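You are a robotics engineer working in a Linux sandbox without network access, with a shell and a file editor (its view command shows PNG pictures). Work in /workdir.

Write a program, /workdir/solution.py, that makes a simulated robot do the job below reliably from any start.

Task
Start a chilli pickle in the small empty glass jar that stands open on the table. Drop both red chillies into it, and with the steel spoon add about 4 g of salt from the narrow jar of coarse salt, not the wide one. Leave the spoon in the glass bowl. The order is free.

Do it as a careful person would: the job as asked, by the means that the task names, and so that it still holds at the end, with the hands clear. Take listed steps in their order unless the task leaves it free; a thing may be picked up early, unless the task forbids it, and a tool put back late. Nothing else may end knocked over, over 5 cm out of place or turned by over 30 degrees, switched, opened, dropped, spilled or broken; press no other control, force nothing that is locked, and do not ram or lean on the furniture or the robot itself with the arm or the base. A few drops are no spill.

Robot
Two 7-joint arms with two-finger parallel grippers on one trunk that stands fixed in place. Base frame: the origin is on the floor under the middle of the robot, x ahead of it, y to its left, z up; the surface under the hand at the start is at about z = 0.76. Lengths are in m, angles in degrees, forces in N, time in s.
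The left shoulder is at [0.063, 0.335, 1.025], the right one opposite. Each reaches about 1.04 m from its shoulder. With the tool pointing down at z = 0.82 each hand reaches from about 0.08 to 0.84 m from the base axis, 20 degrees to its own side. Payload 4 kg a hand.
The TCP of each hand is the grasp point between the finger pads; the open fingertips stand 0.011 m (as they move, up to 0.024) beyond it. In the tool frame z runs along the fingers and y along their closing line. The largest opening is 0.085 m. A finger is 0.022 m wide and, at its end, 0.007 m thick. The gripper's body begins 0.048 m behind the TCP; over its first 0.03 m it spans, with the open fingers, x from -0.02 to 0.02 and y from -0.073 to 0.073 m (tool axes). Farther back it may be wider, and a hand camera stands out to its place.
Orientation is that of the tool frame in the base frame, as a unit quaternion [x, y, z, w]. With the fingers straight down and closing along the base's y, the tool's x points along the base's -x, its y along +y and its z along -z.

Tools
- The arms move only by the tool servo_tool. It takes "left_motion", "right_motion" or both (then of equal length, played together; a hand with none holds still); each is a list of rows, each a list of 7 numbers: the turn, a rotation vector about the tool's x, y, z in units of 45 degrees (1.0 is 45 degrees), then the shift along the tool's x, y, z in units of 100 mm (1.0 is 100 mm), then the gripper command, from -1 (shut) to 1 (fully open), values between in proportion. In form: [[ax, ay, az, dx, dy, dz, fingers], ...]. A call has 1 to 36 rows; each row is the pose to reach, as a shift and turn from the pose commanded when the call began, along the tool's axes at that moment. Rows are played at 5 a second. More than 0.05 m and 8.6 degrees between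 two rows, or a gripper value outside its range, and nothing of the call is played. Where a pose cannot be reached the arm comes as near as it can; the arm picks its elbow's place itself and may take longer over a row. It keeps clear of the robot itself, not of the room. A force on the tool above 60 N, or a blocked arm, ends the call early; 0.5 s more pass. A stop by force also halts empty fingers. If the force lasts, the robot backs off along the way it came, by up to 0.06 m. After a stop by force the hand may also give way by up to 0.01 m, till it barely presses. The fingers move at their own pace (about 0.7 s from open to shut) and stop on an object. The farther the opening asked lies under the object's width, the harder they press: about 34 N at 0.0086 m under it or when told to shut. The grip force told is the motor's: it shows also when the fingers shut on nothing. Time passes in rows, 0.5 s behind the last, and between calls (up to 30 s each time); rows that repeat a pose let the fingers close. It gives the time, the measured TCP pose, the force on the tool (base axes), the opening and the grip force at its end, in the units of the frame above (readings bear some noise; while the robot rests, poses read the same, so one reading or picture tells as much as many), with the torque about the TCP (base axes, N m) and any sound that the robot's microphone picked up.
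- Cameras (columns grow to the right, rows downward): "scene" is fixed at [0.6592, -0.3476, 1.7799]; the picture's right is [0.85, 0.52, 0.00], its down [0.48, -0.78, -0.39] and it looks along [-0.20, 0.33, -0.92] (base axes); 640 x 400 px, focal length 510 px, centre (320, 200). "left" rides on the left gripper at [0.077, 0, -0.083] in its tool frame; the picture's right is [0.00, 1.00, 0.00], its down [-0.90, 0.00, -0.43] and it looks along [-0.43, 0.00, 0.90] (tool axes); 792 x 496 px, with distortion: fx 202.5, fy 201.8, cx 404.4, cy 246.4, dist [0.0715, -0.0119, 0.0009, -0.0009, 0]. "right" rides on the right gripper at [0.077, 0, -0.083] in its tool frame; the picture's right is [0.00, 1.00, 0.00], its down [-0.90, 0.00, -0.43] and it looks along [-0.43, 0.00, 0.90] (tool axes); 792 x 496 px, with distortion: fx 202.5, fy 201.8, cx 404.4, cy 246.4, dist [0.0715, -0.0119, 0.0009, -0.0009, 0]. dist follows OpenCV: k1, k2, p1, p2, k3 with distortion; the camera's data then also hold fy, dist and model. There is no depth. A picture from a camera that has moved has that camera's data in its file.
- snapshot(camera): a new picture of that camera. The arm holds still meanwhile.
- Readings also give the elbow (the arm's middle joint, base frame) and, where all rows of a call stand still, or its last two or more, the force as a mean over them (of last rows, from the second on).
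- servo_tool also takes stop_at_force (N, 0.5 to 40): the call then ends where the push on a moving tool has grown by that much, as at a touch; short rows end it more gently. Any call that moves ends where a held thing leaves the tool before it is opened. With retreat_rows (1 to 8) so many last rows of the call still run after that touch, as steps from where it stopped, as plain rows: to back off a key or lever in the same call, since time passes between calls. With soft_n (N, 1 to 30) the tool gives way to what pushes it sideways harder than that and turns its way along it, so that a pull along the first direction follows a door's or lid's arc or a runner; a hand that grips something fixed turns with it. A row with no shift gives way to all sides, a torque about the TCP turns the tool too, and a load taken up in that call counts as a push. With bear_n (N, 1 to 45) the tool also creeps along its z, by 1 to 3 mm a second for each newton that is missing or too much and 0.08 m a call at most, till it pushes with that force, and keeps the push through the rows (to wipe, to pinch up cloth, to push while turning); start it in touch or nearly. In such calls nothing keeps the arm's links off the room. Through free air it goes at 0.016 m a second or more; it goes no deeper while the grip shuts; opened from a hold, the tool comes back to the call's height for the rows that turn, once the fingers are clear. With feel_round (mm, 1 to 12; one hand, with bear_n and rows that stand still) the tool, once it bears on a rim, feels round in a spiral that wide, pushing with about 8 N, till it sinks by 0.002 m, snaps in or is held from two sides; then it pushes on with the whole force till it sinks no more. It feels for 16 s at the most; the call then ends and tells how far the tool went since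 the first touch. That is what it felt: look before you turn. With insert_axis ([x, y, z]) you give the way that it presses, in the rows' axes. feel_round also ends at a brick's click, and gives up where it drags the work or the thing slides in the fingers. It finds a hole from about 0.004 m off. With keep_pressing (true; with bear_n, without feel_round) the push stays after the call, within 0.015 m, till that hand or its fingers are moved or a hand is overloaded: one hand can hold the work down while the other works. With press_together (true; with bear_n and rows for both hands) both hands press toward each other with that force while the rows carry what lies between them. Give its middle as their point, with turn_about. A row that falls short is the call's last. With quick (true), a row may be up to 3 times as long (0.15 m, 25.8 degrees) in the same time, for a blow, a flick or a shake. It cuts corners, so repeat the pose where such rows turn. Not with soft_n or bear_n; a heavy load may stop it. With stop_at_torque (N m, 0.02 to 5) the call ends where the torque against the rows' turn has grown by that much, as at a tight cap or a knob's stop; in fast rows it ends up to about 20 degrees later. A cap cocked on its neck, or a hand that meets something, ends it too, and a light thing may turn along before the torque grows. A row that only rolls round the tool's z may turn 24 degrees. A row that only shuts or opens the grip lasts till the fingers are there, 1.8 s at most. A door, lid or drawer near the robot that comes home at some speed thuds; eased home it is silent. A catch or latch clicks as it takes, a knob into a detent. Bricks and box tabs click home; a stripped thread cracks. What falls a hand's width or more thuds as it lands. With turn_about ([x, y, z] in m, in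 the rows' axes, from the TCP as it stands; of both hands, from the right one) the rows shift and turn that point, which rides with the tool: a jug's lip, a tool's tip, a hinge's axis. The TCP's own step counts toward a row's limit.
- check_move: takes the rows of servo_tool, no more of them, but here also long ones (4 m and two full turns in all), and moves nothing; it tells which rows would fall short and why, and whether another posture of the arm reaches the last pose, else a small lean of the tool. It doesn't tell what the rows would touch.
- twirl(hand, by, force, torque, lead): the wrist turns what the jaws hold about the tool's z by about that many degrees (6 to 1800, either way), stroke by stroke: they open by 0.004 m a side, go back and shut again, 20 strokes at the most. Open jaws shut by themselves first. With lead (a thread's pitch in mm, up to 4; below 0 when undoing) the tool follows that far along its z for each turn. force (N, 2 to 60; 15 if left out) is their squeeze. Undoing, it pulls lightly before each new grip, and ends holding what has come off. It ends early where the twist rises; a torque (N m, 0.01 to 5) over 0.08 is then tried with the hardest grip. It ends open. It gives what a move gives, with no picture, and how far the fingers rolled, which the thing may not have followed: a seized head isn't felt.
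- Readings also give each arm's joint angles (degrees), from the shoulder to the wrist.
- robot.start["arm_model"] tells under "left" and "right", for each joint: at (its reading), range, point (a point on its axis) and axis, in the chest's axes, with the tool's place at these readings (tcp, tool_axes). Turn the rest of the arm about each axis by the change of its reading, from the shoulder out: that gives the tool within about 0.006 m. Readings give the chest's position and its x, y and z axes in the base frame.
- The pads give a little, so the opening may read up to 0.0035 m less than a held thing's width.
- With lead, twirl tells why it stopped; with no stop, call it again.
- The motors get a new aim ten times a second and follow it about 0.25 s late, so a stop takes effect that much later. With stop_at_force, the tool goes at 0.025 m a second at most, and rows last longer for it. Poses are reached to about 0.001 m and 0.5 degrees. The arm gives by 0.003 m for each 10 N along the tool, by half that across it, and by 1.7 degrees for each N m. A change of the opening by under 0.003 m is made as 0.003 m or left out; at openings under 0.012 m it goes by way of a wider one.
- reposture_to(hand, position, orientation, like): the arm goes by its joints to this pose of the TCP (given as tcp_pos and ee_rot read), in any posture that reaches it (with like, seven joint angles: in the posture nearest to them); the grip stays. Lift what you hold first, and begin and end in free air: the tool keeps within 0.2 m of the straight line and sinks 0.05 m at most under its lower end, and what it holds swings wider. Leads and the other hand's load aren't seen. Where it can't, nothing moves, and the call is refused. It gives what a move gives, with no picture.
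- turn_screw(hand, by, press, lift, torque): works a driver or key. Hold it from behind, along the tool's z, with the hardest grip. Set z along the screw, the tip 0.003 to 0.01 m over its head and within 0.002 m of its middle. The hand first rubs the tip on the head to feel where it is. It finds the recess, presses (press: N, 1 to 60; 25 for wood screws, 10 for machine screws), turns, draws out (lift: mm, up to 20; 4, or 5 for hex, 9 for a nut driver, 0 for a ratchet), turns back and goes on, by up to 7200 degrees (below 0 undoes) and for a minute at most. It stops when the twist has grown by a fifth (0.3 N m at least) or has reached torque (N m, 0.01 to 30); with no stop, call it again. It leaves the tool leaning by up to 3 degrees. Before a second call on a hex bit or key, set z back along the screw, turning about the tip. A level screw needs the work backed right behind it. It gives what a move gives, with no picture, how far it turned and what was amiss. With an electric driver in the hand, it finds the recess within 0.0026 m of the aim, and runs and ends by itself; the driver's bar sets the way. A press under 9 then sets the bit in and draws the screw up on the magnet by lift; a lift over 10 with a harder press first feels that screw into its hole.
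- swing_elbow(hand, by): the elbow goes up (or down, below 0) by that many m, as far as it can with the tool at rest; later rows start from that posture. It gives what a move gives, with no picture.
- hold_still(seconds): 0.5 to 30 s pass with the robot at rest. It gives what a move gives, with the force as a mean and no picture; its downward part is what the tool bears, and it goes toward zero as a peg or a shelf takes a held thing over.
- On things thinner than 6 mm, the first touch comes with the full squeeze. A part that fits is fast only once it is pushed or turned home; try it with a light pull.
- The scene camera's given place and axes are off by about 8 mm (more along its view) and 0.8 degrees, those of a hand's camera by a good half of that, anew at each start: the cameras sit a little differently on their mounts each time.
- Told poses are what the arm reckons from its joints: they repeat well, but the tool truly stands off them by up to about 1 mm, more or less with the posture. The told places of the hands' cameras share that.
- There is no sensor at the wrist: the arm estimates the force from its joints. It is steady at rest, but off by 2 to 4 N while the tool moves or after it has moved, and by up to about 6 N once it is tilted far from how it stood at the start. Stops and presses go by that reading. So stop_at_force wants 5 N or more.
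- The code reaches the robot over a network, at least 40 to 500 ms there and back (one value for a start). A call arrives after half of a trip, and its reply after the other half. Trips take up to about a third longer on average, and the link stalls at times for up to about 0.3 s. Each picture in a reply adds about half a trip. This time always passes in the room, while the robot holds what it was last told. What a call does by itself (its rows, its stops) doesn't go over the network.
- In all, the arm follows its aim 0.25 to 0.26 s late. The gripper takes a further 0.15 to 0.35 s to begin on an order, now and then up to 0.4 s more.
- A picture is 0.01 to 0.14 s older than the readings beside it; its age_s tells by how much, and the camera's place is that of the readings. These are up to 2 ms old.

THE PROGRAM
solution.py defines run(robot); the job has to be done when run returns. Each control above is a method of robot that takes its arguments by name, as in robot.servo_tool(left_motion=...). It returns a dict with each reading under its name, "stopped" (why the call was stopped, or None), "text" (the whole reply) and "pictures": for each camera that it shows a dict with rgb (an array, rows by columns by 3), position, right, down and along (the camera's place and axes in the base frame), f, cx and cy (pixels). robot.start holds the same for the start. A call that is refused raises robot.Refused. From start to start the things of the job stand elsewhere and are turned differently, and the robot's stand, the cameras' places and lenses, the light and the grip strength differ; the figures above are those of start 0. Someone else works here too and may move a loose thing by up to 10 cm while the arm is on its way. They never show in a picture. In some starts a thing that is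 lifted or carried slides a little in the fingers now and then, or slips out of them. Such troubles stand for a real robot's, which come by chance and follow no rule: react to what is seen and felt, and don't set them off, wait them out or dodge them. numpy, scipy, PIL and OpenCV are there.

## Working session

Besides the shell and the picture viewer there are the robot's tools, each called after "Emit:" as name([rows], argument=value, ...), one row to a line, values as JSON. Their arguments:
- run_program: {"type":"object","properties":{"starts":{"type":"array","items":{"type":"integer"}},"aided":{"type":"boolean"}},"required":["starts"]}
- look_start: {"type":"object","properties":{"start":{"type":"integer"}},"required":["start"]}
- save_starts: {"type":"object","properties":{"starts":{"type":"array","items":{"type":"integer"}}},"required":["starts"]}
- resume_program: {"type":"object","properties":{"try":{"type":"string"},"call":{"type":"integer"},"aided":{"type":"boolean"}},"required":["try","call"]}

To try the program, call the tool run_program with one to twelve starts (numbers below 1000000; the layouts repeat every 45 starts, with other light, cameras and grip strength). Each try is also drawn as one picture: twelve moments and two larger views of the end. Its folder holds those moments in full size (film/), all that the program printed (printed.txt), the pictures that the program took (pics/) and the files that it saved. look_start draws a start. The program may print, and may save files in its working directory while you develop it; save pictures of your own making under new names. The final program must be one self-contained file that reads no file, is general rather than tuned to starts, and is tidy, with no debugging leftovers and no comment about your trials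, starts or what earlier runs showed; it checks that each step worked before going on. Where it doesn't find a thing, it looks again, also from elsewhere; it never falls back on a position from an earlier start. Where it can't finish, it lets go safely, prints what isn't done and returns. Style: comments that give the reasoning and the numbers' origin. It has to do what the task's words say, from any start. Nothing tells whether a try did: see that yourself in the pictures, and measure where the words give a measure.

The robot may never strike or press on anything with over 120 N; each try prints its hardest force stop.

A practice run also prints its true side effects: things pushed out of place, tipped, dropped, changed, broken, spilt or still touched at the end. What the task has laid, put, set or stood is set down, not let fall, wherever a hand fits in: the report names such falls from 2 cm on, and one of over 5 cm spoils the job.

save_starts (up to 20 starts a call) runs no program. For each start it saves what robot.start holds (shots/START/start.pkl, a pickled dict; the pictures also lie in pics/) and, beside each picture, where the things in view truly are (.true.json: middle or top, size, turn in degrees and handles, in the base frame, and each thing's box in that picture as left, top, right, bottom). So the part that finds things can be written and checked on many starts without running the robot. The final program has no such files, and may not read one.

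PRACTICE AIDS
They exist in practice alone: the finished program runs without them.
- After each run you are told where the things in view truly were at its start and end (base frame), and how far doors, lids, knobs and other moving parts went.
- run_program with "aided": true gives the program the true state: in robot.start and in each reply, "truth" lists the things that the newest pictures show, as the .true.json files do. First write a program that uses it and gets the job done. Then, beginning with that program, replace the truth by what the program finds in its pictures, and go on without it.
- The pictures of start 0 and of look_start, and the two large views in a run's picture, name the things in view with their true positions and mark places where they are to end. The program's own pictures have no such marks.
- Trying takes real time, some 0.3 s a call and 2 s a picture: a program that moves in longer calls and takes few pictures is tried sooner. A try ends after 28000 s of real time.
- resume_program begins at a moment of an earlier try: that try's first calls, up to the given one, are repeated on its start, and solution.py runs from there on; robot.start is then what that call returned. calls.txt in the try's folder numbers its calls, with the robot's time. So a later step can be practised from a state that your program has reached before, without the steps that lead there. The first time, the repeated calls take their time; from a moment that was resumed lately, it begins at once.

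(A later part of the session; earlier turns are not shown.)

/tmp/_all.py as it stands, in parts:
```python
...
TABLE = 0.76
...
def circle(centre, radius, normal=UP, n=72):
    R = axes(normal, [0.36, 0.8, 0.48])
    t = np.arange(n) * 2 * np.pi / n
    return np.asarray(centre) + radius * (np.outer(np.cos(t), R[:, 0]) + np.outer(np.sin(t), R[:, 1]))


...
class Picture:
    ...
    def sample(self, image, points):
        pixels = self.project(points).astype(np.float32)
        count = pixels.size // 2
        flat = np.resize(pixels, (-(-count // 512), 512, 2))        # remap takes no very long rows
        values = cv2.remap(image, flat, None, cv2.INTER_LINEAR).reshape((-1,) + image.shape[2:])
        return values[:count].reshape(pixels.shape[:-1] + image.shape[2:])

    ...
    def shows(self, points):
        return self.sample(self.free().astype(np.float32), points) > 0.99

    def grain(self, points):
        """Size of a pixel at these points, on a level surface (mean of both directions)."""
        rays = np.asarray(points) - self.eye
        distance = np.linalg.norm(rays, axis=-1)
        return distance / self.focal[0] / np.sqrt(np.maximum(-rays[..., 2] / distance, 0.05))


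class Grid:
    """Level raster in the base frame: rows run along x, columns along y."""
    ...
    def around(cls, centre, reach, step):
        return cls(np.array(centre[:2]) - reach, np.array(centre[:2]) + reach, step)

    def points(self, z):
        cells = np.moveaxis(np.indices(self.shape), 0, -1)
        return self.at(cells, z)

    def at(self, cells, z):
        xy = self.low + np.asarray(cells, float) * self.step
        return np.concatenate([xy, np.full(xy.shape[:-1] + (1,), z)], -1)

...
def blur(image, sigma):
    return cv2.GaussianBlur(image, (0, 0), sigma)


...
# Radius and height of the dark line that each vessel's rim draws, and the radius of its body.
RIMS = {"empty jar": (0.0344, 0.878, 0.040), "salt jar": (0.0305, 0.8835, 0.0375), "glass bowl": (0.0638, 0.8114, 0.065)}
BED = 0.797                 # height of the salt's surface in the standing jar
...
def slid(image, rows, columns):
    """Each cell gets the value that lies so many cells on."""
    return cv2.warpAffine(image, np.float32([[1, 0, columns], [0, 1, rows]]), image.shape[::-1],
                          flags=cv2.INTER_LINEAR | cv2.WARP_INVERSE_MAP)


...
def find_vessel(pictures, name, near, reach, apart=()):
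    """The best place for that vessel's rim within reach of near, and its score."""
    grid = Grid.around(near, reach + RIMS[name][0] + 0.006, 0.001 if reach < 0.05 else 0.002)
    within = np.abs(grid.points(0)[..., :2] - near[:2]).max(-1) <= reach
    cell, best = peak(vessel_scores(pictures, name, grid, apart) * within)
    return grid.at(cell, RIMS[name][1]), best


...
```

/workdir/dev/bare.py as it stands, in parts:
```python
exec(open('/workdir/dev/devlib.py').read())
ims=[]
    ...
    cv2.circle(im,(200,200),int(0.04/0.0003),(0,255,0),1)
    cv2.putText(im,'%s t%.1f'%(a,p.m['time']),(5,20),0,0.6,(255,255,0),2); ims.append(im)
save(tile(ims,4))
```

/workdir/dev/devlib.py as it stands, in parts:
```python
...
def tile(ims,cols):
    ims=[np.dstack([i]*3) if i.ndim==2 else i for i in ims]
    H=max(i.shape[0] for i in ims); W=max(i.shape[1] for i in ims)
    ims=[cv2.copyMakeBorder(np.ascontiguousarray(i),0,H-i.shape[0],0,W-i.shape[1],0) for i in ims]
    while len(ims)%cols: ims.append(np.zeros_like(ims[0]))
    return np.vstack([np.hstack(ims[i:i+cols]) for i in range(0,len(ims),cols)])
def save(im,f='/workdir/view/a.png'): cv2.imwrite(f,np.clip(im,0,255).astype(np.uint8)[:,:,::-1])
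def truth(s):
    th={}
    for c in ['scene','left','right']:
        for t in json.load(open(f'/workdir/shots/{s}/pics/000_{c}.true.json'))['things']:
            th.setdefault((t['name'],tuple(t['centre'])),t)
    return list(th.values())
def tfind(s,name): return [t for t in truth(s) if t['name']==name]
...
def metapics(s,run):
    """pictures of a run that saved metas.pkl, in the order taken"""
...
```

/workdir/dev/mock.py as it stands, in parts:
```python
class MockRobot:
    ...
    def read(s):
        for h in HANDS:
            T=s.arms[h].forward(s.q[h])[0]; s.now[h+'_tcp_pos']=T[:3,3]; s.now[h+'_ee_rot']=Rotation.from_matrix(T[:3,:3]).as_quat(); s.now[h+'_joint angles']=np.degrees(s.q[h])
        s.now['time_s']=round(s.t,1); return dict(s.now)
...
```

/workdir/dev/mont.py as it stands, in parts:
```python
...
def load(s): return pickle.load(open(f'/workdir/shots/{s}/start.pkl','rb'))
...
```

View /workdir/view/a.png

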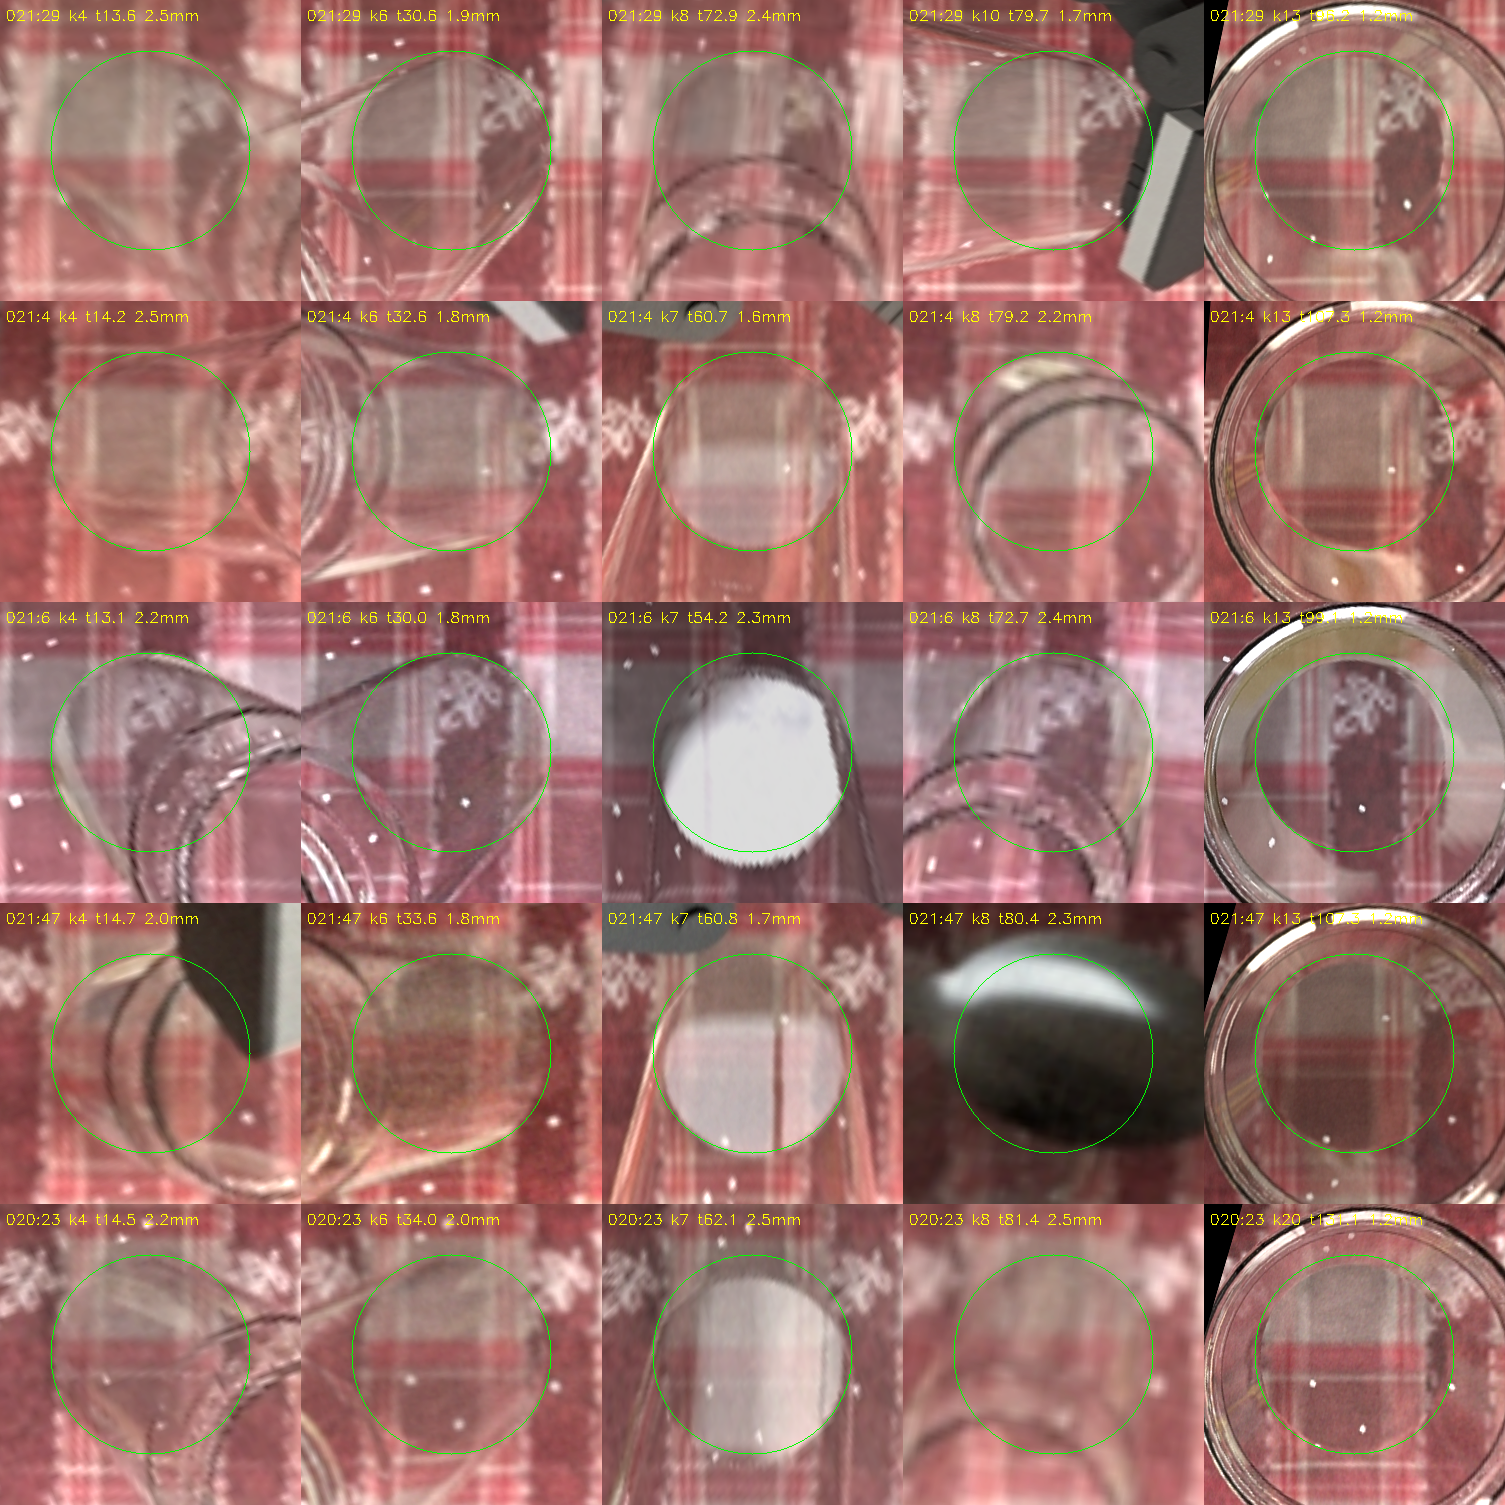

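```bash
cd /workdir && cat > /tmp/det.py <<'EOF'
exec(open('/workdir/dev/devlib.py').read())
def specks(p,g):
    pts=g.points(TABLE+0.001)
    v=p.sample(np.log(p.rgb[...,1:].astype(np.float32).mean(2)+20),pts)
    v=blur(v,0.0005/g.step)
    r=0.0035/g.step
    ring=np.max([slid(v,r*c,r*s) for c,s,_ in circle((0,0,0),1,n=24)],0)
    return v-ring
ims=[]
for a in sys.argv[1:]:
    r,s=a.split(':'); s=int(s)
    P=[p for p in metapics(s,r) if p.tag=='count'][:1]
    if not P: print('none',a); continue
    p=P[0]
    c=find_vessel([p],'empty jar',p.m['places']['empty jar'],0.04)[0]
    g=Grid.around(c,0.1,0.0005); pts=g.points(TABLE)
    sc=specks(p,g)*p.shows(pts)
    im=p.sample(p.rgb,pts).astype(np.float32); im=np.clip(im*200/np.percentile(im,98),0,255).astype(np.uint8).copy()
    pk=np.argwhere((sc==ndimage.maximum_filter(sc,9))&(sc>0.08))
    out=[]
    for i,j in pk:
        rad=np.hypot(i-200,j-200)*0.5
        cv2.circle(im,(int(j),int(i)),7,(0,255,0) if sc[i,j]>0.14 else (0,200,255),1); cv2.putText(im,'%d'%(100*sc[i,j]),(int(j)+6,int(i)-6),0,0.35,(255,255,0),1)
        if rad<52: out.append((round(rad),round(float(sc[i,j]),2)))
    print(a,sorted(out,key=lambda x:-x[1]))
    cv2.putText(im,'%s t%.1f'%(a,p.m['time']),(5,20),0,0.6,(255,255,0),2); ims.append(im)
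save(tile(ims,4))
EOF
python3 /tmp/det.py 021:29 021:4 021:6 021:47 020:23 021:21 021:28 021:0 020:24 020:26 020:27
```

```text
021:29 [(31, 0.88), (38, 0.63), (38, 0.28), (41, 0.24), (44, 0.21), (45, 0.19), (17, 0.15), (38, 0.15), (51, 0.14), (18, 0.13), (19, 0.13), (44, 0.13), (43, 0.13), (41, 0.09), (48, 0.09)]
021:4 [(16, 0.32), (47, 0.17), (41, 0.15), (31, 0.13), (37, 0.12), (50, 0.11), (37, 0.11), (38, 0.09), (27, 0.09), (32, 0.08), (31, 0.08), (31, 0.08)]
021:6 [(23, 0.89), (47, 0.48), (29, 0.2), (24, 0.17), (11, 0.14), (20, 0.13), (33, 0.1), (36, 0.1), (29, 0.09)]
021:47 [(46, 0.74), (35, 0.55), (52, 0.41), (19, 0.28), (49, 0.16), (37, 0.14), (52, 0.12), (23, 0.11), (50, 0.1), (29, 0.1), (12, 0.1), (26, 0.09), (26, 0.09), (45, 0.09), (48, 0.08)]
020:23 [(29, 0.84), (41, 0.64), (19, 0.52), (38, 0.34), (48, 0.32), (45, 0.26), (47, 0.2), (41, 0.17), (47, 0.17), (35, 0.16), (29, 0.16), (16, 0.12), (37, 0.11), (44, 0.1), (49, 0.09), (36, 0.08)]
021:21 [(13, 0.16), (38, 0.16), (11, 0.15), (25, 0.14), (13, 0.13), (12, 0.11), (26, 0.11), (41, 0.09), (38, 0.08)]
021:28 [(33, 0.14), (24, 0.11), (32, 0.11), (46, 0.1), (40, 0.09), (15, 0.09), (19, 0.09), (29, 0.09)]
021:0 [(6, 0.16), (13, 0.15), (39, 0.15), (38, 0.14), (38, 0.13), (43, 0.12), (20, 0.11), (45, 0.1), (8, 0.1), (37, 0.1), (3, 0.09), (42, 0.08)]
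020:24 [(37, 0.22), (24, 0.2), (35, 0.19), (38, 0.18), (47, 0.17), (23, 0.16), (32, 0.15), (11, 0.14), (18, 0.13), (26, 0.1), (17, 0.09)]
020:26 [(14, 0.15), (15, 0.14), (20, 0.11), (14, 0.11), (30, 0.11), (9, 0.1), (31, 0.1), (36, 0.1), (41, 0.08), (50, 0.08)]
020:27 [(50, 0.32), (31, 0.15), (32, 0.13), (24, 0.12), (14, 0.11), (14, 0.11), (27, 0.1), (38, 0.1), (32, 0.09), (34, 0.09), (30, 0.09), (39, 0.09), (49, 0.08)]
```

View /workdir/view/a.png

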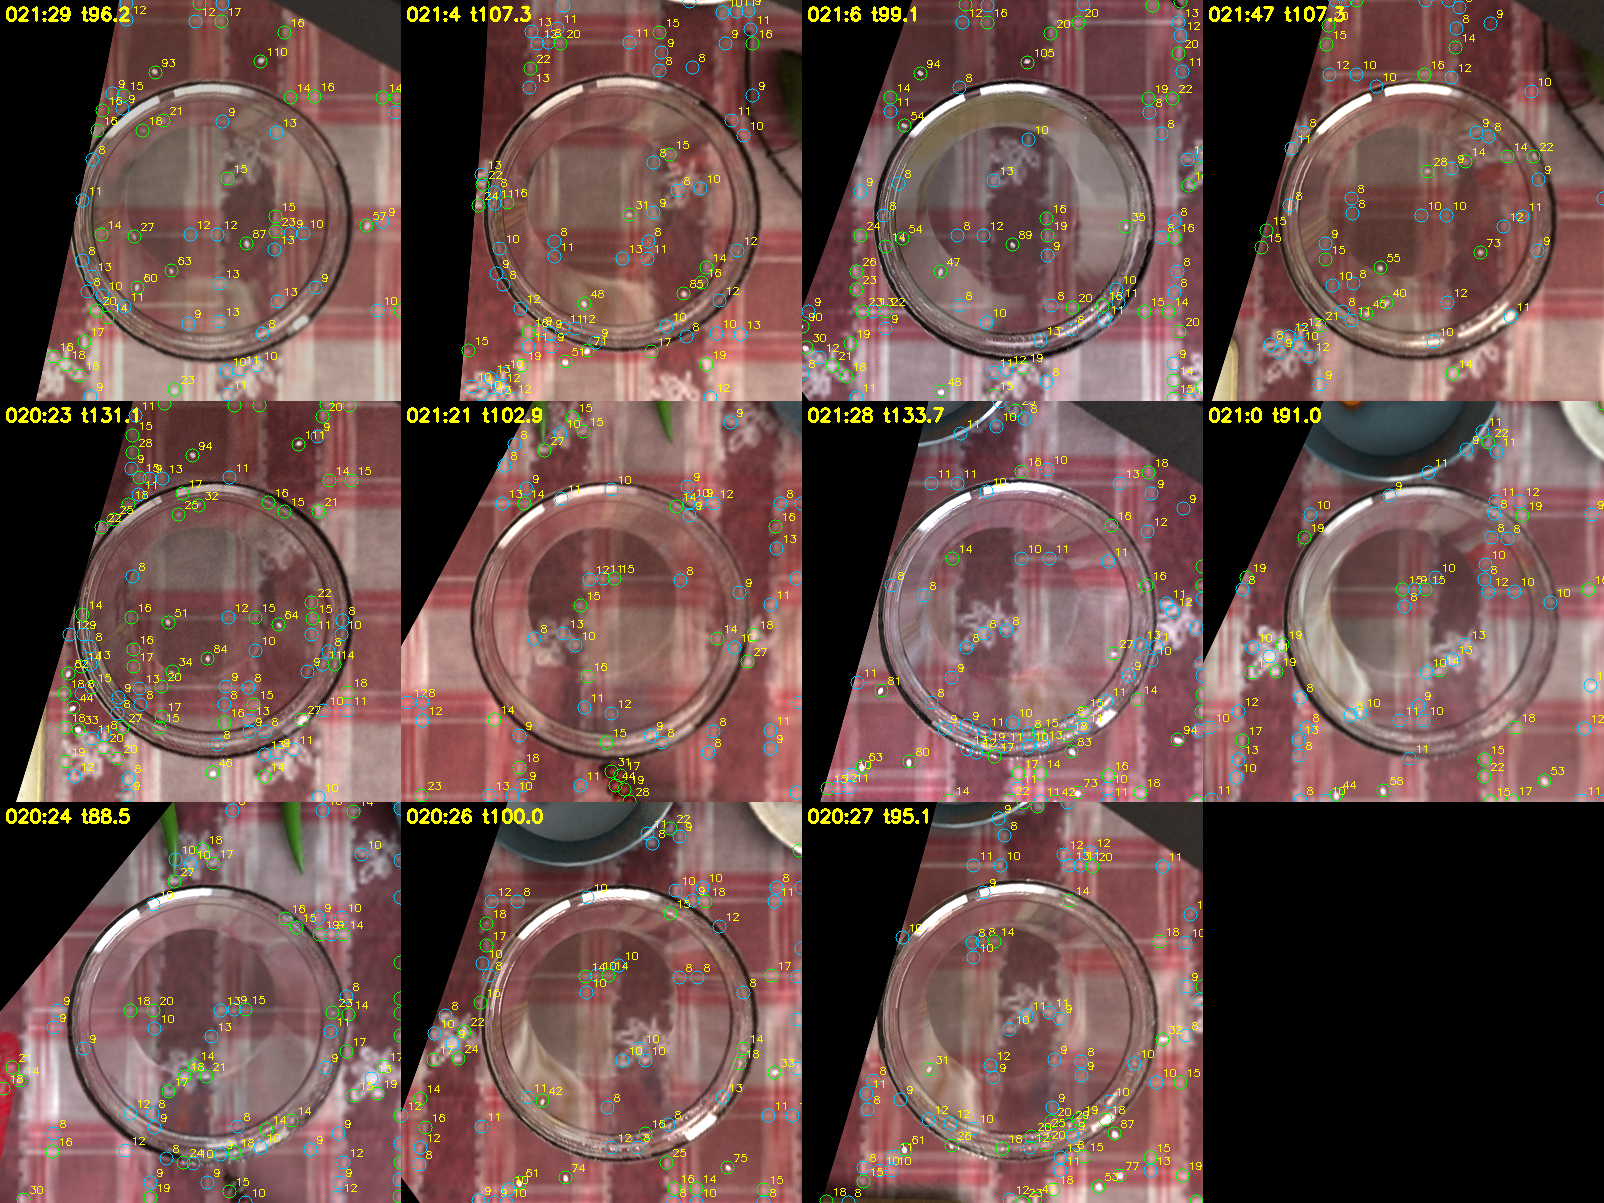

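```bash
cd /workdir && cat > /tmp/rel.py <<'EOF'
exec(open('/workdir/dev/devlib.py').read())
T=truth(6)
for t in T: print(t['name'],t['centre'],t.get('size'),t.get('yaw',t.get('turn')), [k for k in t if k not in('name','centre','size')])
EOF
python3 /tmp/rel.py
```

```text
chilli [0.272, -0.059, 0.763] [0.02, 0.094, 0.01] 114.0 ['yaw', 'tilt', 'foot_top_z', 'box']
empty jar [0.783, -0.034, 0.819] [0.08, 0.08, 0.118] 82.0 ['yaw', 'tilt', 'foot_top_z', 'box']
chilli [0.304, -0.275, 0.764] [0.02, 0.094, 0.01] 122.0 ['yaw', 'tilt', 'foot_top_z', 'box']
spoon [0.683, 0.11, 0.8] [0.168, 0.037, 0.014] 13.0 ['yaw', 'tilt', 'foot_top_z', 'box']
salt jar [0.954, 0.12, 0.821] [0.076, 0.076, 0.123] -77.0 ['yaw', 'tilt', 'foot_top_z', 'box']
glass bowl [0.638, 0.108, 0.787] [0.129, 0.127, 0.053] -90.0 ['yaw', 'tilt', 'foot_top_z', 'box']
candle [0.49, 0.115, 0.782] [0.068, 0.066, 0.044] -90.0 ['yaw', 'tilt', 'foot_top_z', 'box']
lemon wedge [0.521, 0.331, 0.77] [0.042, 0.024, 0.024] -85.0 ['yaw', 'tilt', 'foot_top_z', 'box']
ginger slice [0.504, -0.003, 0.773] [0.019, 0.019, 0.006] -170.0 ['yaw', 'tilt', 'foot_top_z']
lemon wedge [0.552, 0.331, 0.771] [0.042, 0.024, 0.024] -88.0 ['yaw', 'tilt', 'foot_top_z', 'box']
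ginger slice [0.502, -0.002, 0.768] [0.029, 0.023, 0.007] -90.0 ['yaw', 'tilt', 'foot_top_z']
lemon wedge [0.582, 0.331, 0.77] [0.042, 0.024, 0.024] -100.0 ['yaw', 'tilt', 'foot_top_z', 'box']
lemon wedge [0.522, 0.377, 0.77] [0.042, 0.024, 0.024] -98.0 ['yaw', 'tilt', 'foot_top_z', 'box']
ginger slice [0.533, -0.01, 0.768] [0.027, 0.022, 0.007] 120.0 ['yaw', 'tilt', 'foot_top_z', 'box']
steel plate [0.54, 0.355, 0.77] [0.16, 0.156, 0.02] -90.0 ['yaw', 'tilt', 'foot_top_z', 'box']
white saucer [0.515, -0.02, 0.769] [0.112, 0.109, 0.018] -90.0 ['yaw', 'tilt', 'foot_top_z', 'box']
```

```bash
cd /workdir && cat > /tmp/rel.py <<'EOF'
exec(open('/workdir/dev/devlib.py').read())
def specks(p,g):
    pts=g.points(TABLE+0.001)
    v=p.sample(np.log(p.rgb[...,1:].astype(np.float32).mean(2)+20),pts)
    v=blur(v,0.0005/g.step)
    r=0.0035/g.step
    ring=np.max([slid(v,r*c,r*s) for c,s,_ in circle((0,0,0),1,n=24)],0)
    return (v-ring)*cv2.erode(np.uint8(p.shows(pts)&(p.grain(pts)<0.002)),np.ones((19,19)))
im=np.full((1000,1200,3),40,np.uint8)
def px(v): return (int(600+ (v[1]+0.2)*2000), int(400+(v[0]-0.3)*2000))
for s in range(30):
    c=tfind(s,'candle'); j=tfind(s,'empty jar')
    if not c or not j: print(s,'missing'); continue
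    if abs(c[0]['yaw']+90)>5: print(s,'other side'); continue
    d=np.array(j[0]['centre'])-c[0]['centre']; print(s,d[:2].round(3),c[0]['centre'])
    cv2.circle(im,px(d),80,(0,120,0),1); cv2.putText(im,str(s),px(d),0,0.5,(0,255,0),1)
cols=[(255,0,0),(0,255,255),(255,255,0),(255,0,255),(255,255,255),(0,100,255),(255,128,0),(128,255,128)]
for k,a in enumerate('021:29 021:4 021:6 021:47 020:23 021:28 021:0 020:27'.split()):
    r,s=a.split(':'); s=int(s); P=metapics(s,r); c=np.array(tfind(s%45,'candle')[0]['centre'])
    p=[p for p in P if p.tag=='count'][0]
    g=Grid.around(p.m['places']['empty jar'],0.2,0.0005); sc=specks(p,g)
    for cell in np.argwhere((sc==ndimage.maximum_filter(sc,9))&(sc>0.3)):
        cv2.circle(im,px(g.at(cell,0)-c),3+k,cols[k],1)
save(im)
EOF
python3 /tmp/rel.py
```

```text
0 [ 0.139 -0.261] [0.49, 0.115, 0.782]
1 missing
2 [ 0.196 -0.178] [0.49, 0.115, 0.782]
3 [ 0.143 -0.326] [0.49, 0.165, 0.782]
4 [ 0.174 -0.18 ] [0.49, 0.265, 0.782]
5 [ 0.33  -0.188] [0.54, 0.115, 0.782]
6 [ 0.293 -0.149] [0.49, 0.115, 0.782]
7 missing
8 [ 0.145 -0.219] [0.49, 0.215, 0.782]
9 missing
10 [ 0.148 -0.217] [0.49, 0.165, 0.782]
11 missing
12 [ 0.171 -0.173] [0.49, 0.165, 0.782]
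13 [ 0.388 -0.15 ] [0.49, 0.165, 0.782]
14 [ 0.167 -0.194] [0.49, 0.165, 0.782]
15 [ 0.333 -0.115] [0.49, 0.165, 0.782]
16 missing
17 [ 0.32  -0.144] [0.49, 0.215, 0.782]
18 missing
19 [ 0.3   -0.131] [0.49, 0.165, 0.782]
20 [ 0.292 -0.196] [0.54, 0.215, 0.782]
21 [ 0.144 -0.399] [0.54, 0.215, 0.782]
22 [ 0.185 -0.236] [0.49, 0.165, 0.782]
23 [ 0.302 -0.186] [0.49, 0.165, 0.782]
24 [ 0.129 -0.415] [0.54, 0.115, 0.782]
25 missing
26 missing
27 [ 0.163 -0.246] [0.49, 0.165, 0.782]
28 [ 0.154 -0.225] [0.49, 0.165, 0.782]
29 [ 0.293 -0.167] [0.49, 0.215, 0.782]
```

View /workdir/view/a.png

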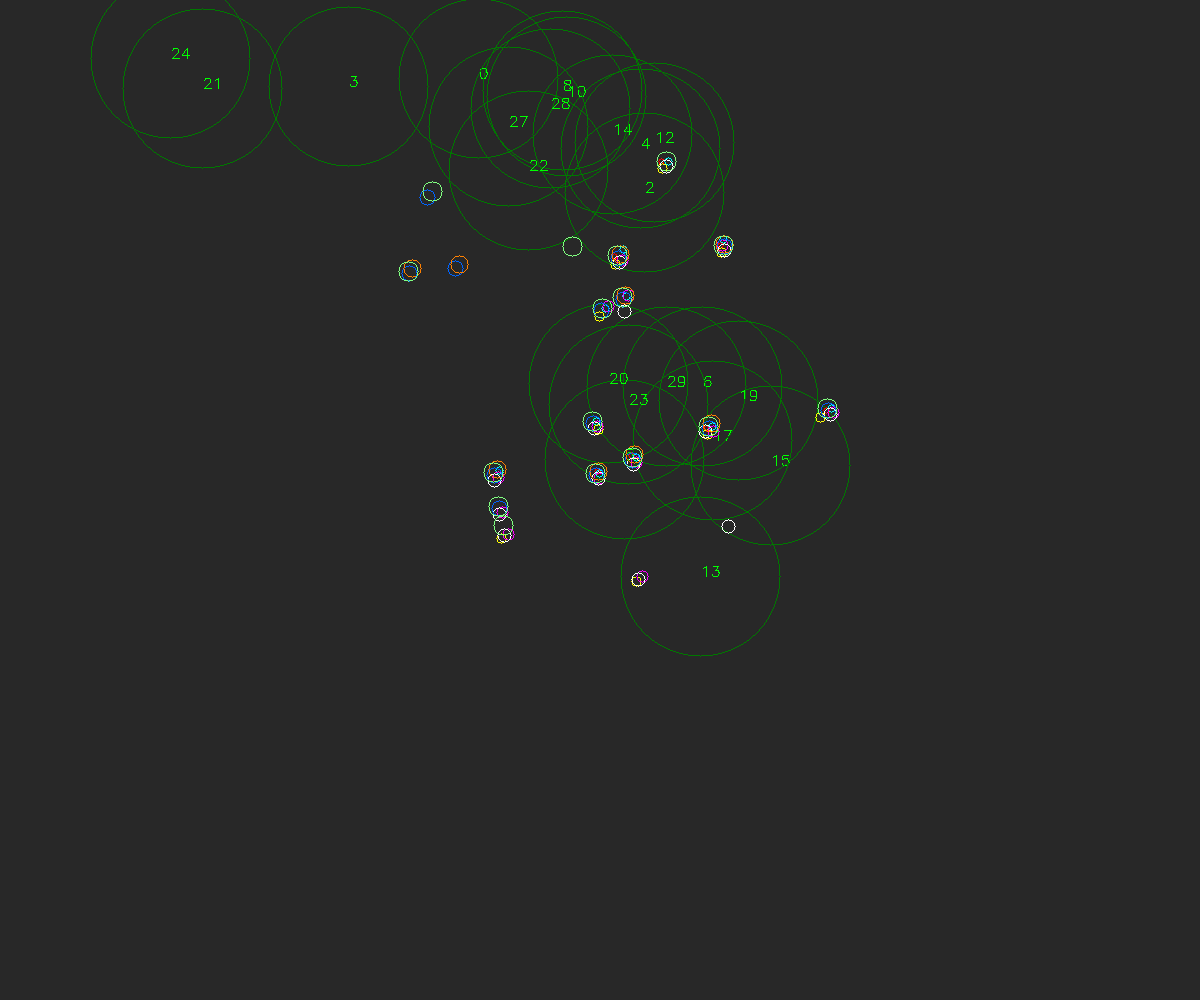

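```bash
cd /workdir && cat > /tmp/sv3.py <<'EOF'
exec(open('/workdir/dev/devlib.py').read())
ims=[]
for a in sys.argv[1:]:
    r,s=a.split(':'); s=int(s)
    P=metapics(s,r)
    c=P[6].m['places']['empty jar']
    g=Grid.around(c,0.12,0.0006); pts=g.points(TABLE)
    first=[p.k for p in P if p.tag=='count'][0]
    def tr(p): return next((np.array(t['centre']) for t in p.m['truth'] or [] if t['name']=='empty jar'),None)
    inner=Grid.around(c,0.06,0.002).points(TABLE)
    cand=[p for p in P[first+1:] if p.shows(inner).mean()>0.6 and tr(p) is not None and np.linalg.norm((tr(p)-c)[:2])>0.04]
    cand=sorted(cand,key=lambda p:p.grain(inner).mean())[:8]
    cand=sorted(cand,key=lambda p:p.k)
    cand=[cand[i] for i in np.linspace(0,len(cand)-1,3).astype(int)]
    for p in [P[first]]+cand:
        im=p.sample(p.rgb,pts).astype(np.float32); im=np.clip(im*220/np.percentile(im,98),0,255).astype(np.uint8).copy()
        cv2.circle(im,(200,200),int(0.04/0.0006),(0,255,0),1)
        if tr(p) is not None: cv2.circle(im,tuple(int(v) for v in g.cell(tr(p))[::-1]),int(0.04/0.0006),(0,255,255),1)
        cv2.putText(im,'%s k%d t%.1f %.1fmm'%(a,p.k,p.m['time'],1000*p.grain(inner).mean()),(5,20),0,0.5,(255,255,0),1); ims.append(im)
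save(tile(ims,4))
EOF
python3 /tmp/sv3.py 021:29 021:6 021:47 020:23
```

```text
(no output)
```

View /workdir/view/a.png

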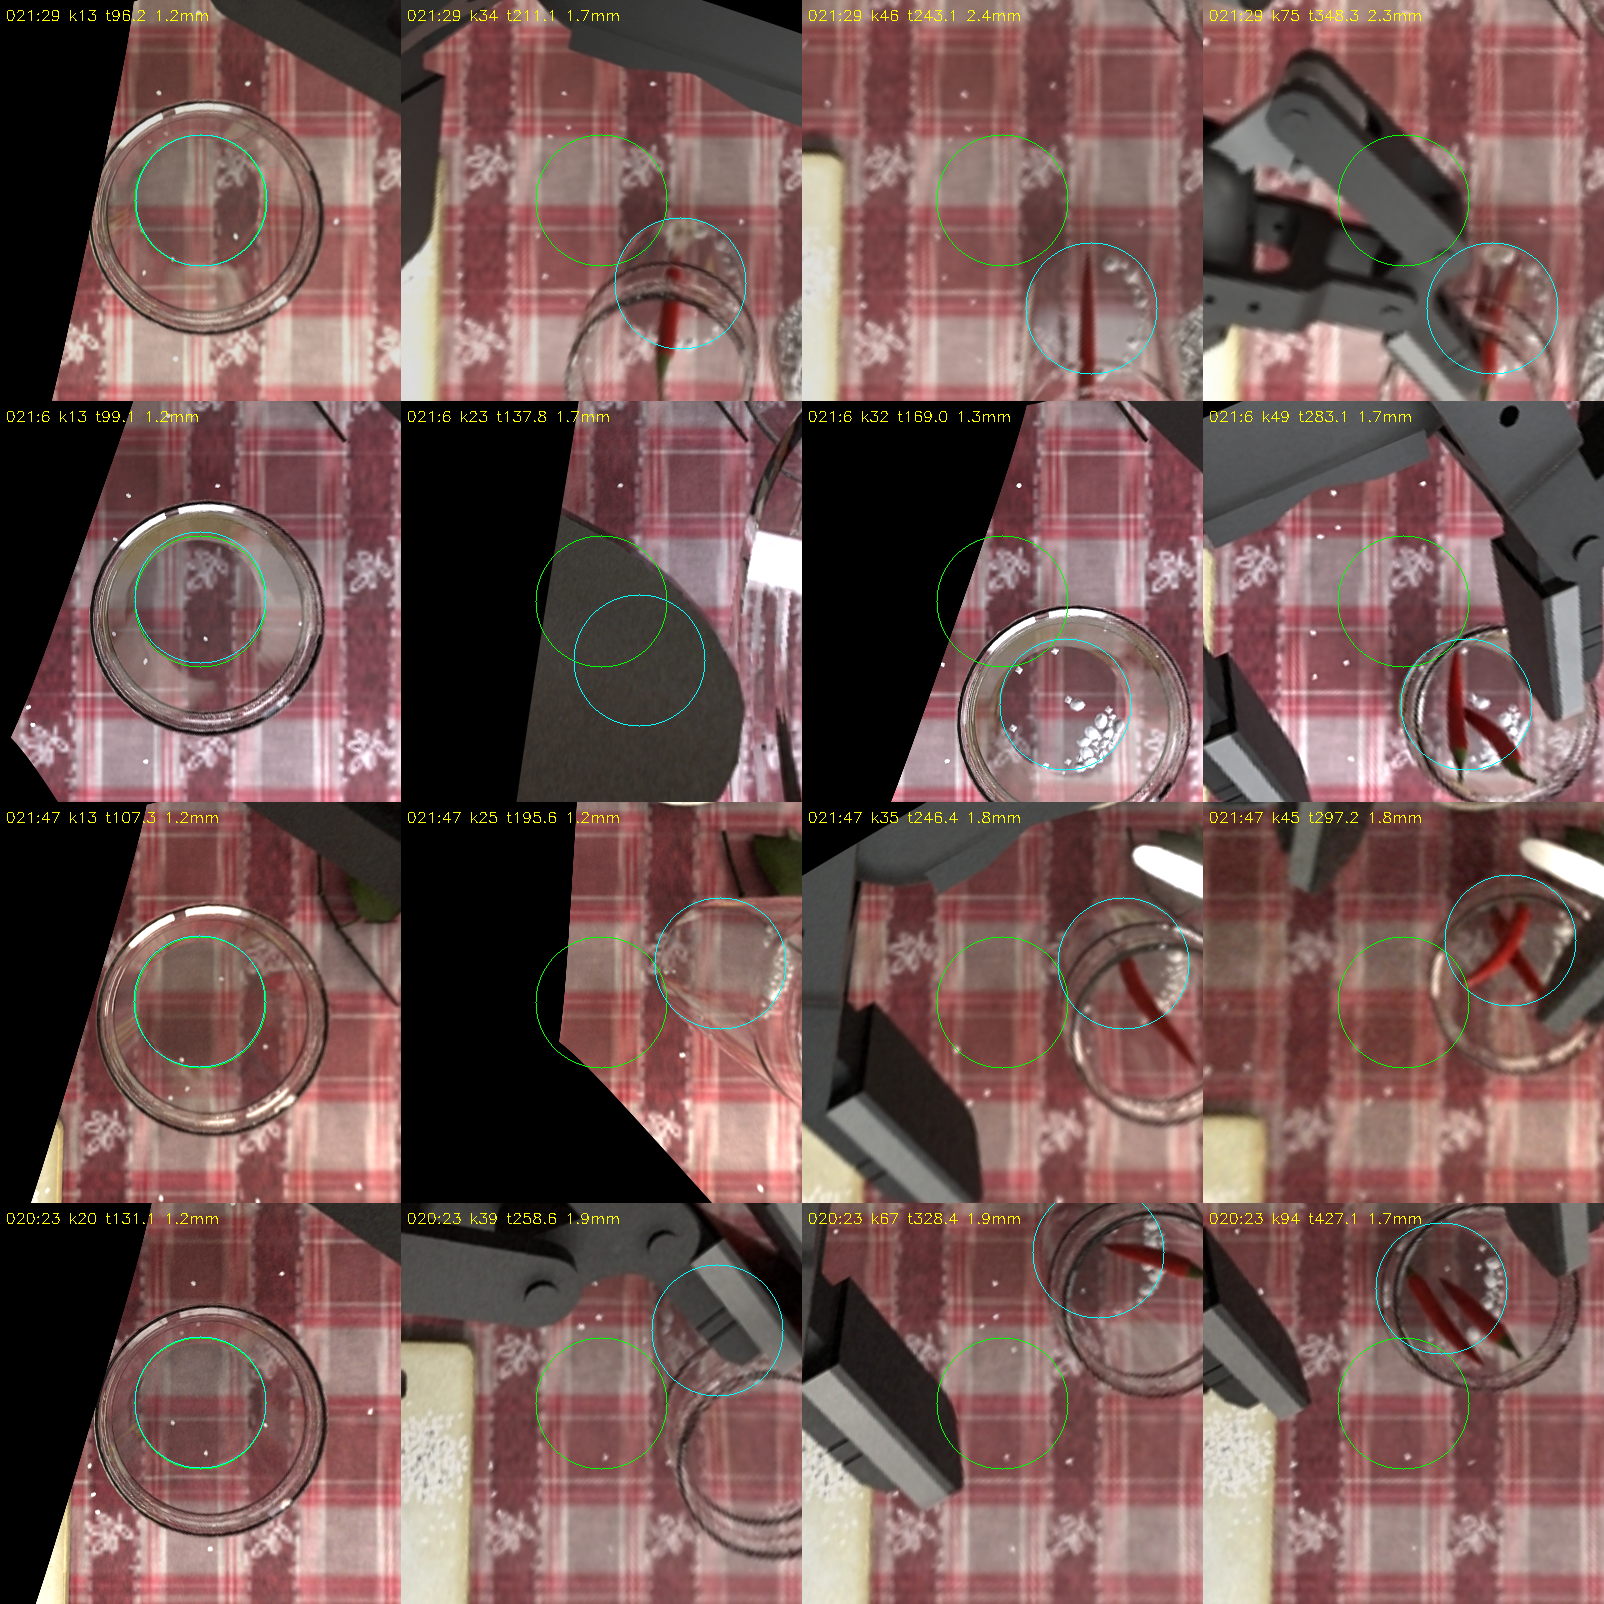

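```bash
cd /workdir && cat > /tmp/tr.py <<'EOF'
import pickle,sys,glob,numpy as np
for d in sys.argv[1:]:
    try: M=pickle.load(open('/workdir/runs/'+d+'/metas.pkl','rb'))
    except Exception as e: print(d,e); continue
    last=None; out=[]
    for m in M:
        t=next((t for t in m['truth'] or [] if t['name']=='empty jar'),None)
        if t and (t['centre'],t['yaw'])!=last: last=(t['centre'],t['yaw']); out.append((m['time'],*t['centre'],t['yaw'],t['tilt']))
    print(d,'end',M[-1]['time'],out)
EOF
python3 /tmp/tr.py 013_start2 014_start2 013_start18 014_start18 015_start5 016_start5 017_start5 015_start12 017_start12 019_start12 018_start14 021_start6 021_start47 021_start29; grep -n "dropped\|STEP" runs/014_start2/log.txt
```

```text
013_start2 end 79.5 [(0.0, 0.686, -0.063, 0.819, 106.0, 0)]
014_start2 end 93.5 [(0.0, 0.686, -0.063, 0.819, 106.0, 0), (93.5, 0.683, -0.076, 0.819, 104.0, 0)]
013_start18 end 80.2 [(0.0, 0.996, 0.13, 0.819, -10.0, 0)]
014_start18 end 107.5 [(0.0, 0.996, 0.13, 0.819, -10.0, 0)]
015_start5 end 326.4 [(0.0, 0.87, -0.073, 0.819, 153.0, 0), (227.6, 0.852, -0.1, 0.82, 152.0, 1), (240.9, 0.823, -0.105, 0.82, 150.0, 2), (244.5, 0.82, -0.106, 0.82, 147.0, 0), (253.5, 0.808, -0.107, 0.819, 135.0, 1), (257.3, 0.801, -0.102, 0.819, 134.0, 1), (261.3, 0.804, -0.101, 0.82, 129.0, 2), (269.0, 0.802, -0.107, 0.82, 123.0, 1), (277.3, 0.84, -0.109, 0.82, 132.0, 2), (290.5, 0.824, -0.111, 0.82, 132.0, 1), (292.6, 0.821, -0.109, 0.82, 133.0, 1), (294.9, 0.821, -0.102, 0.819, 141.0, 0), (296.6, 0.817, -0.098, 0.819, 134.0, 1), (296.6, 0.817, -0.099, 0.82, 135.0, 1), (300.1, 0.81, -0.107, 0.819, 137.0, 1), (300.1, 0.807, -0.109, 0.82, 138.0, 2), (300.1, 0.807, -0.106, 0.82, 138.0, 1), (307.5, 0.808, -0.11, 0.819, 138.0, 0), (313.5, 0.808, -0.11, 0.819, 139.0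, 0), (326.4, 0.814, -0.11, 0.819, 139.0, 0), (326.4, 0.815, -0.109, 0.819, 139.0, 0)]
016_start5 end 237.6 [(0.0, 0.87, -0.073, 0.819, 153.0, 0)]
017_start5 end 275.1 [(0.0, 0.87, -0.073, 0.819, 153.0, 0)]
015_start12 end 223.8 [(0.0, 0.661, -0.008, 0.819, 75.0, 0), (128.7, 0.661, 0.005, 0.819, 77.0, 0), (129.8, 0.661, 0.008, 0.819, 78.0, 0), (144.4, 0.662, 0.039, 0.819, 81.0, 0), (148.3, 0.662, 0.039, 0.819, 82.0, 0), (152.0, 0.661, 0.04, 0.819, 82.0, 0), (158.2, 0.661, 0.044, 0.819, 84.0, 0), (173.5, 0.66, 0.038, 0.819, 85.0, 0), (184.6, 0.657, 0.042, 0.819, 89.0, 0), (186.3, 0.657, 0.04, 0.819, 89.0, 0), (188.4, 0.657, 0.039, 0.819, 90.0, 0), (189.9, 0.657, 0.04, 0.819, 90.0, 0), (192.6, 0.656, 0.043, 0.819, 91.0, 0), (198.8, 0.654, 0.047, 0.819, 93.0, 0), (198.8, 0.655, 0.046, 0.819, 93.0, 0), (203.7, 0.654, 0.047, 0.819, 94.0, 0), (215.3, 0.654, 0.044, 0.819, 96.0, 0), (218.0, 0.654, 0.046, 0.819, 97.0, 0), (223.8, 0.652, 0.048, 0.819, 97.0, 0)]
017_start12 end 127.1 [(0.0, 0.661, -0.008, 0.819, 75.0, 0)]
019_start12 end 263.9 [(0.0, 0.661, -0.008, 0.819, 75.0, 0), (155.8, 0.655, 0.002, 0.819, 76.0, 0), (170.1, 0.652, 0.009, 0.819, 76.0, 0), (184.3, 0.649, 0.01, 0.819, 76.0, 0), (202.8, 0.656, 0.011, 0.819, 74.0, 0), (210.9, 0.659, 0.01, 0.819, 74.0, 0), (218.4, 0.661, 0.009, 0.819, 73.0, 0), (229.7, 0.666, 0.007, 0.819, 73.0, 0), (232.6, 0.662, 0.01, 0.819, 73.0, 0), (239.0, 0.66, 0.015, 0.819, 74.0, 0), (239.0, 0.659, 0.016, 0.819, 74.0, 0), (254.5, 0.654, 0.022, 0.819, 74.0, 0), (254.5, 0.654, 0.023, 0.819, 74.0, 0), (257.6, 0.651, 0.029, 0.819, 74.0, 0)]
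018_start14 end 300.7 [(0.0, 0.657, -0.029, 0.819, 179.0, 0), (128.8, 0.652, -0.003, 0.819, 180.0, 0), (130.5, 0.65, 0.005, 0.819, 180.0, 0), (130.5, 0.65, 0.006, 0.819, 180.0, 0), (138.6, 0.645, 0.031, 0.819, -178.0, 0), (140.5, 0.645, 0.032, 0.819, -177.0, 0), (145.9, 0.643, 0.038, 0.819, -176.0, 0), (151.2, 0.641, 0.045, 0.819, -175.0, 0), (156.3, 0.641, 0.045, 0.819, -174.0, 0), (157.6, 0.639, 0.044, 0.819, -174.0, 0), (159.2, 0.638, 0.044, 0.819, -174.0, 0), (161.4, 0.636, 0.043, 0.819, -174.0, 0), (163.1, 0.636, 0.042, 0.819, -174.0, 0), (171.5, 0.626, 0.039, 0.819, -174.0, 0), (184.7, 0.626, 0.034, 0.819, -175.0, 0), (188.4, 0.631, 0.032, 0.819, -175.0, 0), (195.9, 0.636, 0.029, 0.819, -175.0, 0), (201.1, 0.635, 0.027, 0.819, -175.0, 0), (206.3, 0.635, 0.026, 0.819, -174.0, 0), (213.6, 0.638, 0.023, 0.819, -174.0, 0), (223.8, 0.637, 0.02, 0.819, -178.0, 0), (235.2, 0.65, 0.017, 0.819, -178.0, 0), (236.4, 0.653, 0.016, 0.819, -178.0, 0), (238.8, 0.657, 0.014, 0.819, -178.0, 0), (242.2, 0.664, 0.012, 0.819, -178.0, 0), (246.5, 0.668, 0.011, 0.819, -178.0, 0), (253.2, 0.67, 0.01, 0.819, -178.0, 0), (253.2, 0.671, 0.01, 0.819, -178.0, 0), (255.8, 0.677, 0.008, 0.819, -178.0, 0), (255.8, 0.677, 0.009, 0.819, -178.0, 0), (262.0, 0.684, 0.005, 0.819, -177.0, 0), (262.0, 0.683, 0.005, 0.819, -177.0, 0), (272.5, 0.697, 0.001, 0.819, -177.0, 0), (285.2, 0.721, -0.002, 0.819, -176.0, 0), (285.2, 0.72, -0.002, 0.819, -176.0, 0), (286.6, 0.721, -0.002, 0.819, -176.0, 0), (289.1, 0.719, -0.002, 0.819, -176.0, 0), (291.4, 0.719, -0.003, 0.819, -175.0, 0), (300.7, 0.723, -0.004, 0.819, -175.0, 0)]
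021_start6 end 294.8 [(0.0, 0.783, -0.034, 0.819, 82.0, 0), (118.4, 0.784, -0.034, 0.819, 81.0, 0), (120.5, 0.784, -0.032, 0.819, 82.0, 0), (129.7, 0.792, -0.024, 0.819, 73.0, 0), (130.7, 0.796, -0.023, 0.819, 73.0, 0), (130.7, 0.797, -0.022, 0.819, 72.0, 0), (137.8, 0.821, -0.011, 0.819, 66.0, 0), (140.0, 0.822, -0.01, 0.819, 65.0, 0), (145.1, 0.831, 0.0, 0.819, 62.0, 0), (151.4, 0.847, 0.004, 0.819, 58.0, 0), (294.8, 0.785, -0.034, 0.819, 57.0, 0)]
021_start47 end 312.5 [(0.0, 0.686, -0.063, 0.819, 106.0, 0), (148.5, 0.683, -0.051, 0.819, 105.0, 0), (161.4, 0.675, -0.026, 0.819, 104.0, 0), (166.3, 0.674, -0.02, 0.819, 104.0, 0), (179.3, 0.668, 0.002, 0.819, 104.0, 0), (189.6, 0.665, 0.007, 0.819, 104.0, 0), (195.6, 0.663, 0.009, 0.819, 104.0, 0), (205.8, 0.661, 0.009, 0.819, 105.0, 0), (212.6, 0.659, 0.008, 0.819, 105.0, 0), (227.9, 0.656, 0.006, 0.819, 103.0, 0), (227.9, 0.657, 0.008, 0.819, 103.0, 0), (230.9, 0.659, 0.008, 0.819, 100.0, 0), (233.6, 0.661, 0.008, 0.819, 98.0, 0), (235.7, 0.662, 0.008, 0.819, 95.0, 0), (238.9, 0.665, 0.01, 0.819, 91.0, 0), (246.4, 0.663, 0.01, 0.819, 89.0, 0), (255.4, 0.661, 0.009, 0.819, 89.0, 0), (274.1, 0.656, 0.006, 0.819, 88.0, 0), (274.1, 0.655, 0.005, 0.819, 88.0, 0), (278.0, 0.655, 0.009, 0.819, 88.0, 0), (285.0, 0.653, 0.005, 0.819, 88.0, 0), (285.0, 0.652, 0.003, 0.819, 88.0, 0), (290.6, 0.649, -0.001, 0.819, 88.0, 0), (293.7, 0.649, 0.0, 0.819, 88.0, 0), (297.2, 0.649, 0.002, 0.819, 87.0, 0), (312.5, 0.686, -0.059, 0.819, 88.0, 0)]
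021_start29 end 397.7 [(0.0, 0.783, 0.048, 0.819, 115.0, 0), (126.8, 0.796, 0.052, 0.819, 113.0, 0), (128.1, 0.797, 0.053, 0.819, 113.0, 0), (139.6, 0.804, 0.058, 0.819, 113.0, 0), (143.2, 0.807, 0.057, 0.819, 113.0, 0), (154.4, 0.807, 0.059, 0.819, 116.0, 0), (160.2, 0.801, 0.066, 0.819, 117.0, 0), (173.5, 0.796, 0.072, 0.819, 118.0, 0), (179.7, 0.789, 0.081, 0.819, 120.0, 0), (190.0, 0.788, 0.081, 0.819, 121.0, 0), (202.0, 0.798, 0.081, 0.819, 121.0, 0), (202.0, 0.799, 0.081, 0.819, 121.0, 0), (204.7, 0.809, 0.085, 0.819, 121.0, 0), (204.7, 0.81, 0.086, 0.819, 121.0, 0), (211.1, 0.833, 0.095, 0.819, 120.0, 0), (211.1, 0.834, 0.096, 0.819, 120.0, 0), (211.1, 0.836, 0.096, 0.819, 120.0, 0), (216.4, 0.848, 0.101, 0.819, 120.0, 0), (377.8, 0.784, 0.049, 0.819, 117.0, 0)]
13:STEP look 17.7
23:      pic 9 right 57.9 dropped ['view', 'drop_chilli', 'add_chillies']
24:   dropped 0 [[0.694, -0.053, 0.807], [0.266, -0.33, 0.764]]
34:      pic 13 left 93.5 dropped ['view', 'drop_chilli', 'add_chillies']
35:   dropped 0 [[0.693, -0.069, 0.806], [0.686, -0.088, 0.795], [0.509, -0.253, 0.764]]
36:STEP chillies 93.5
37:STEP clear 98.6
```

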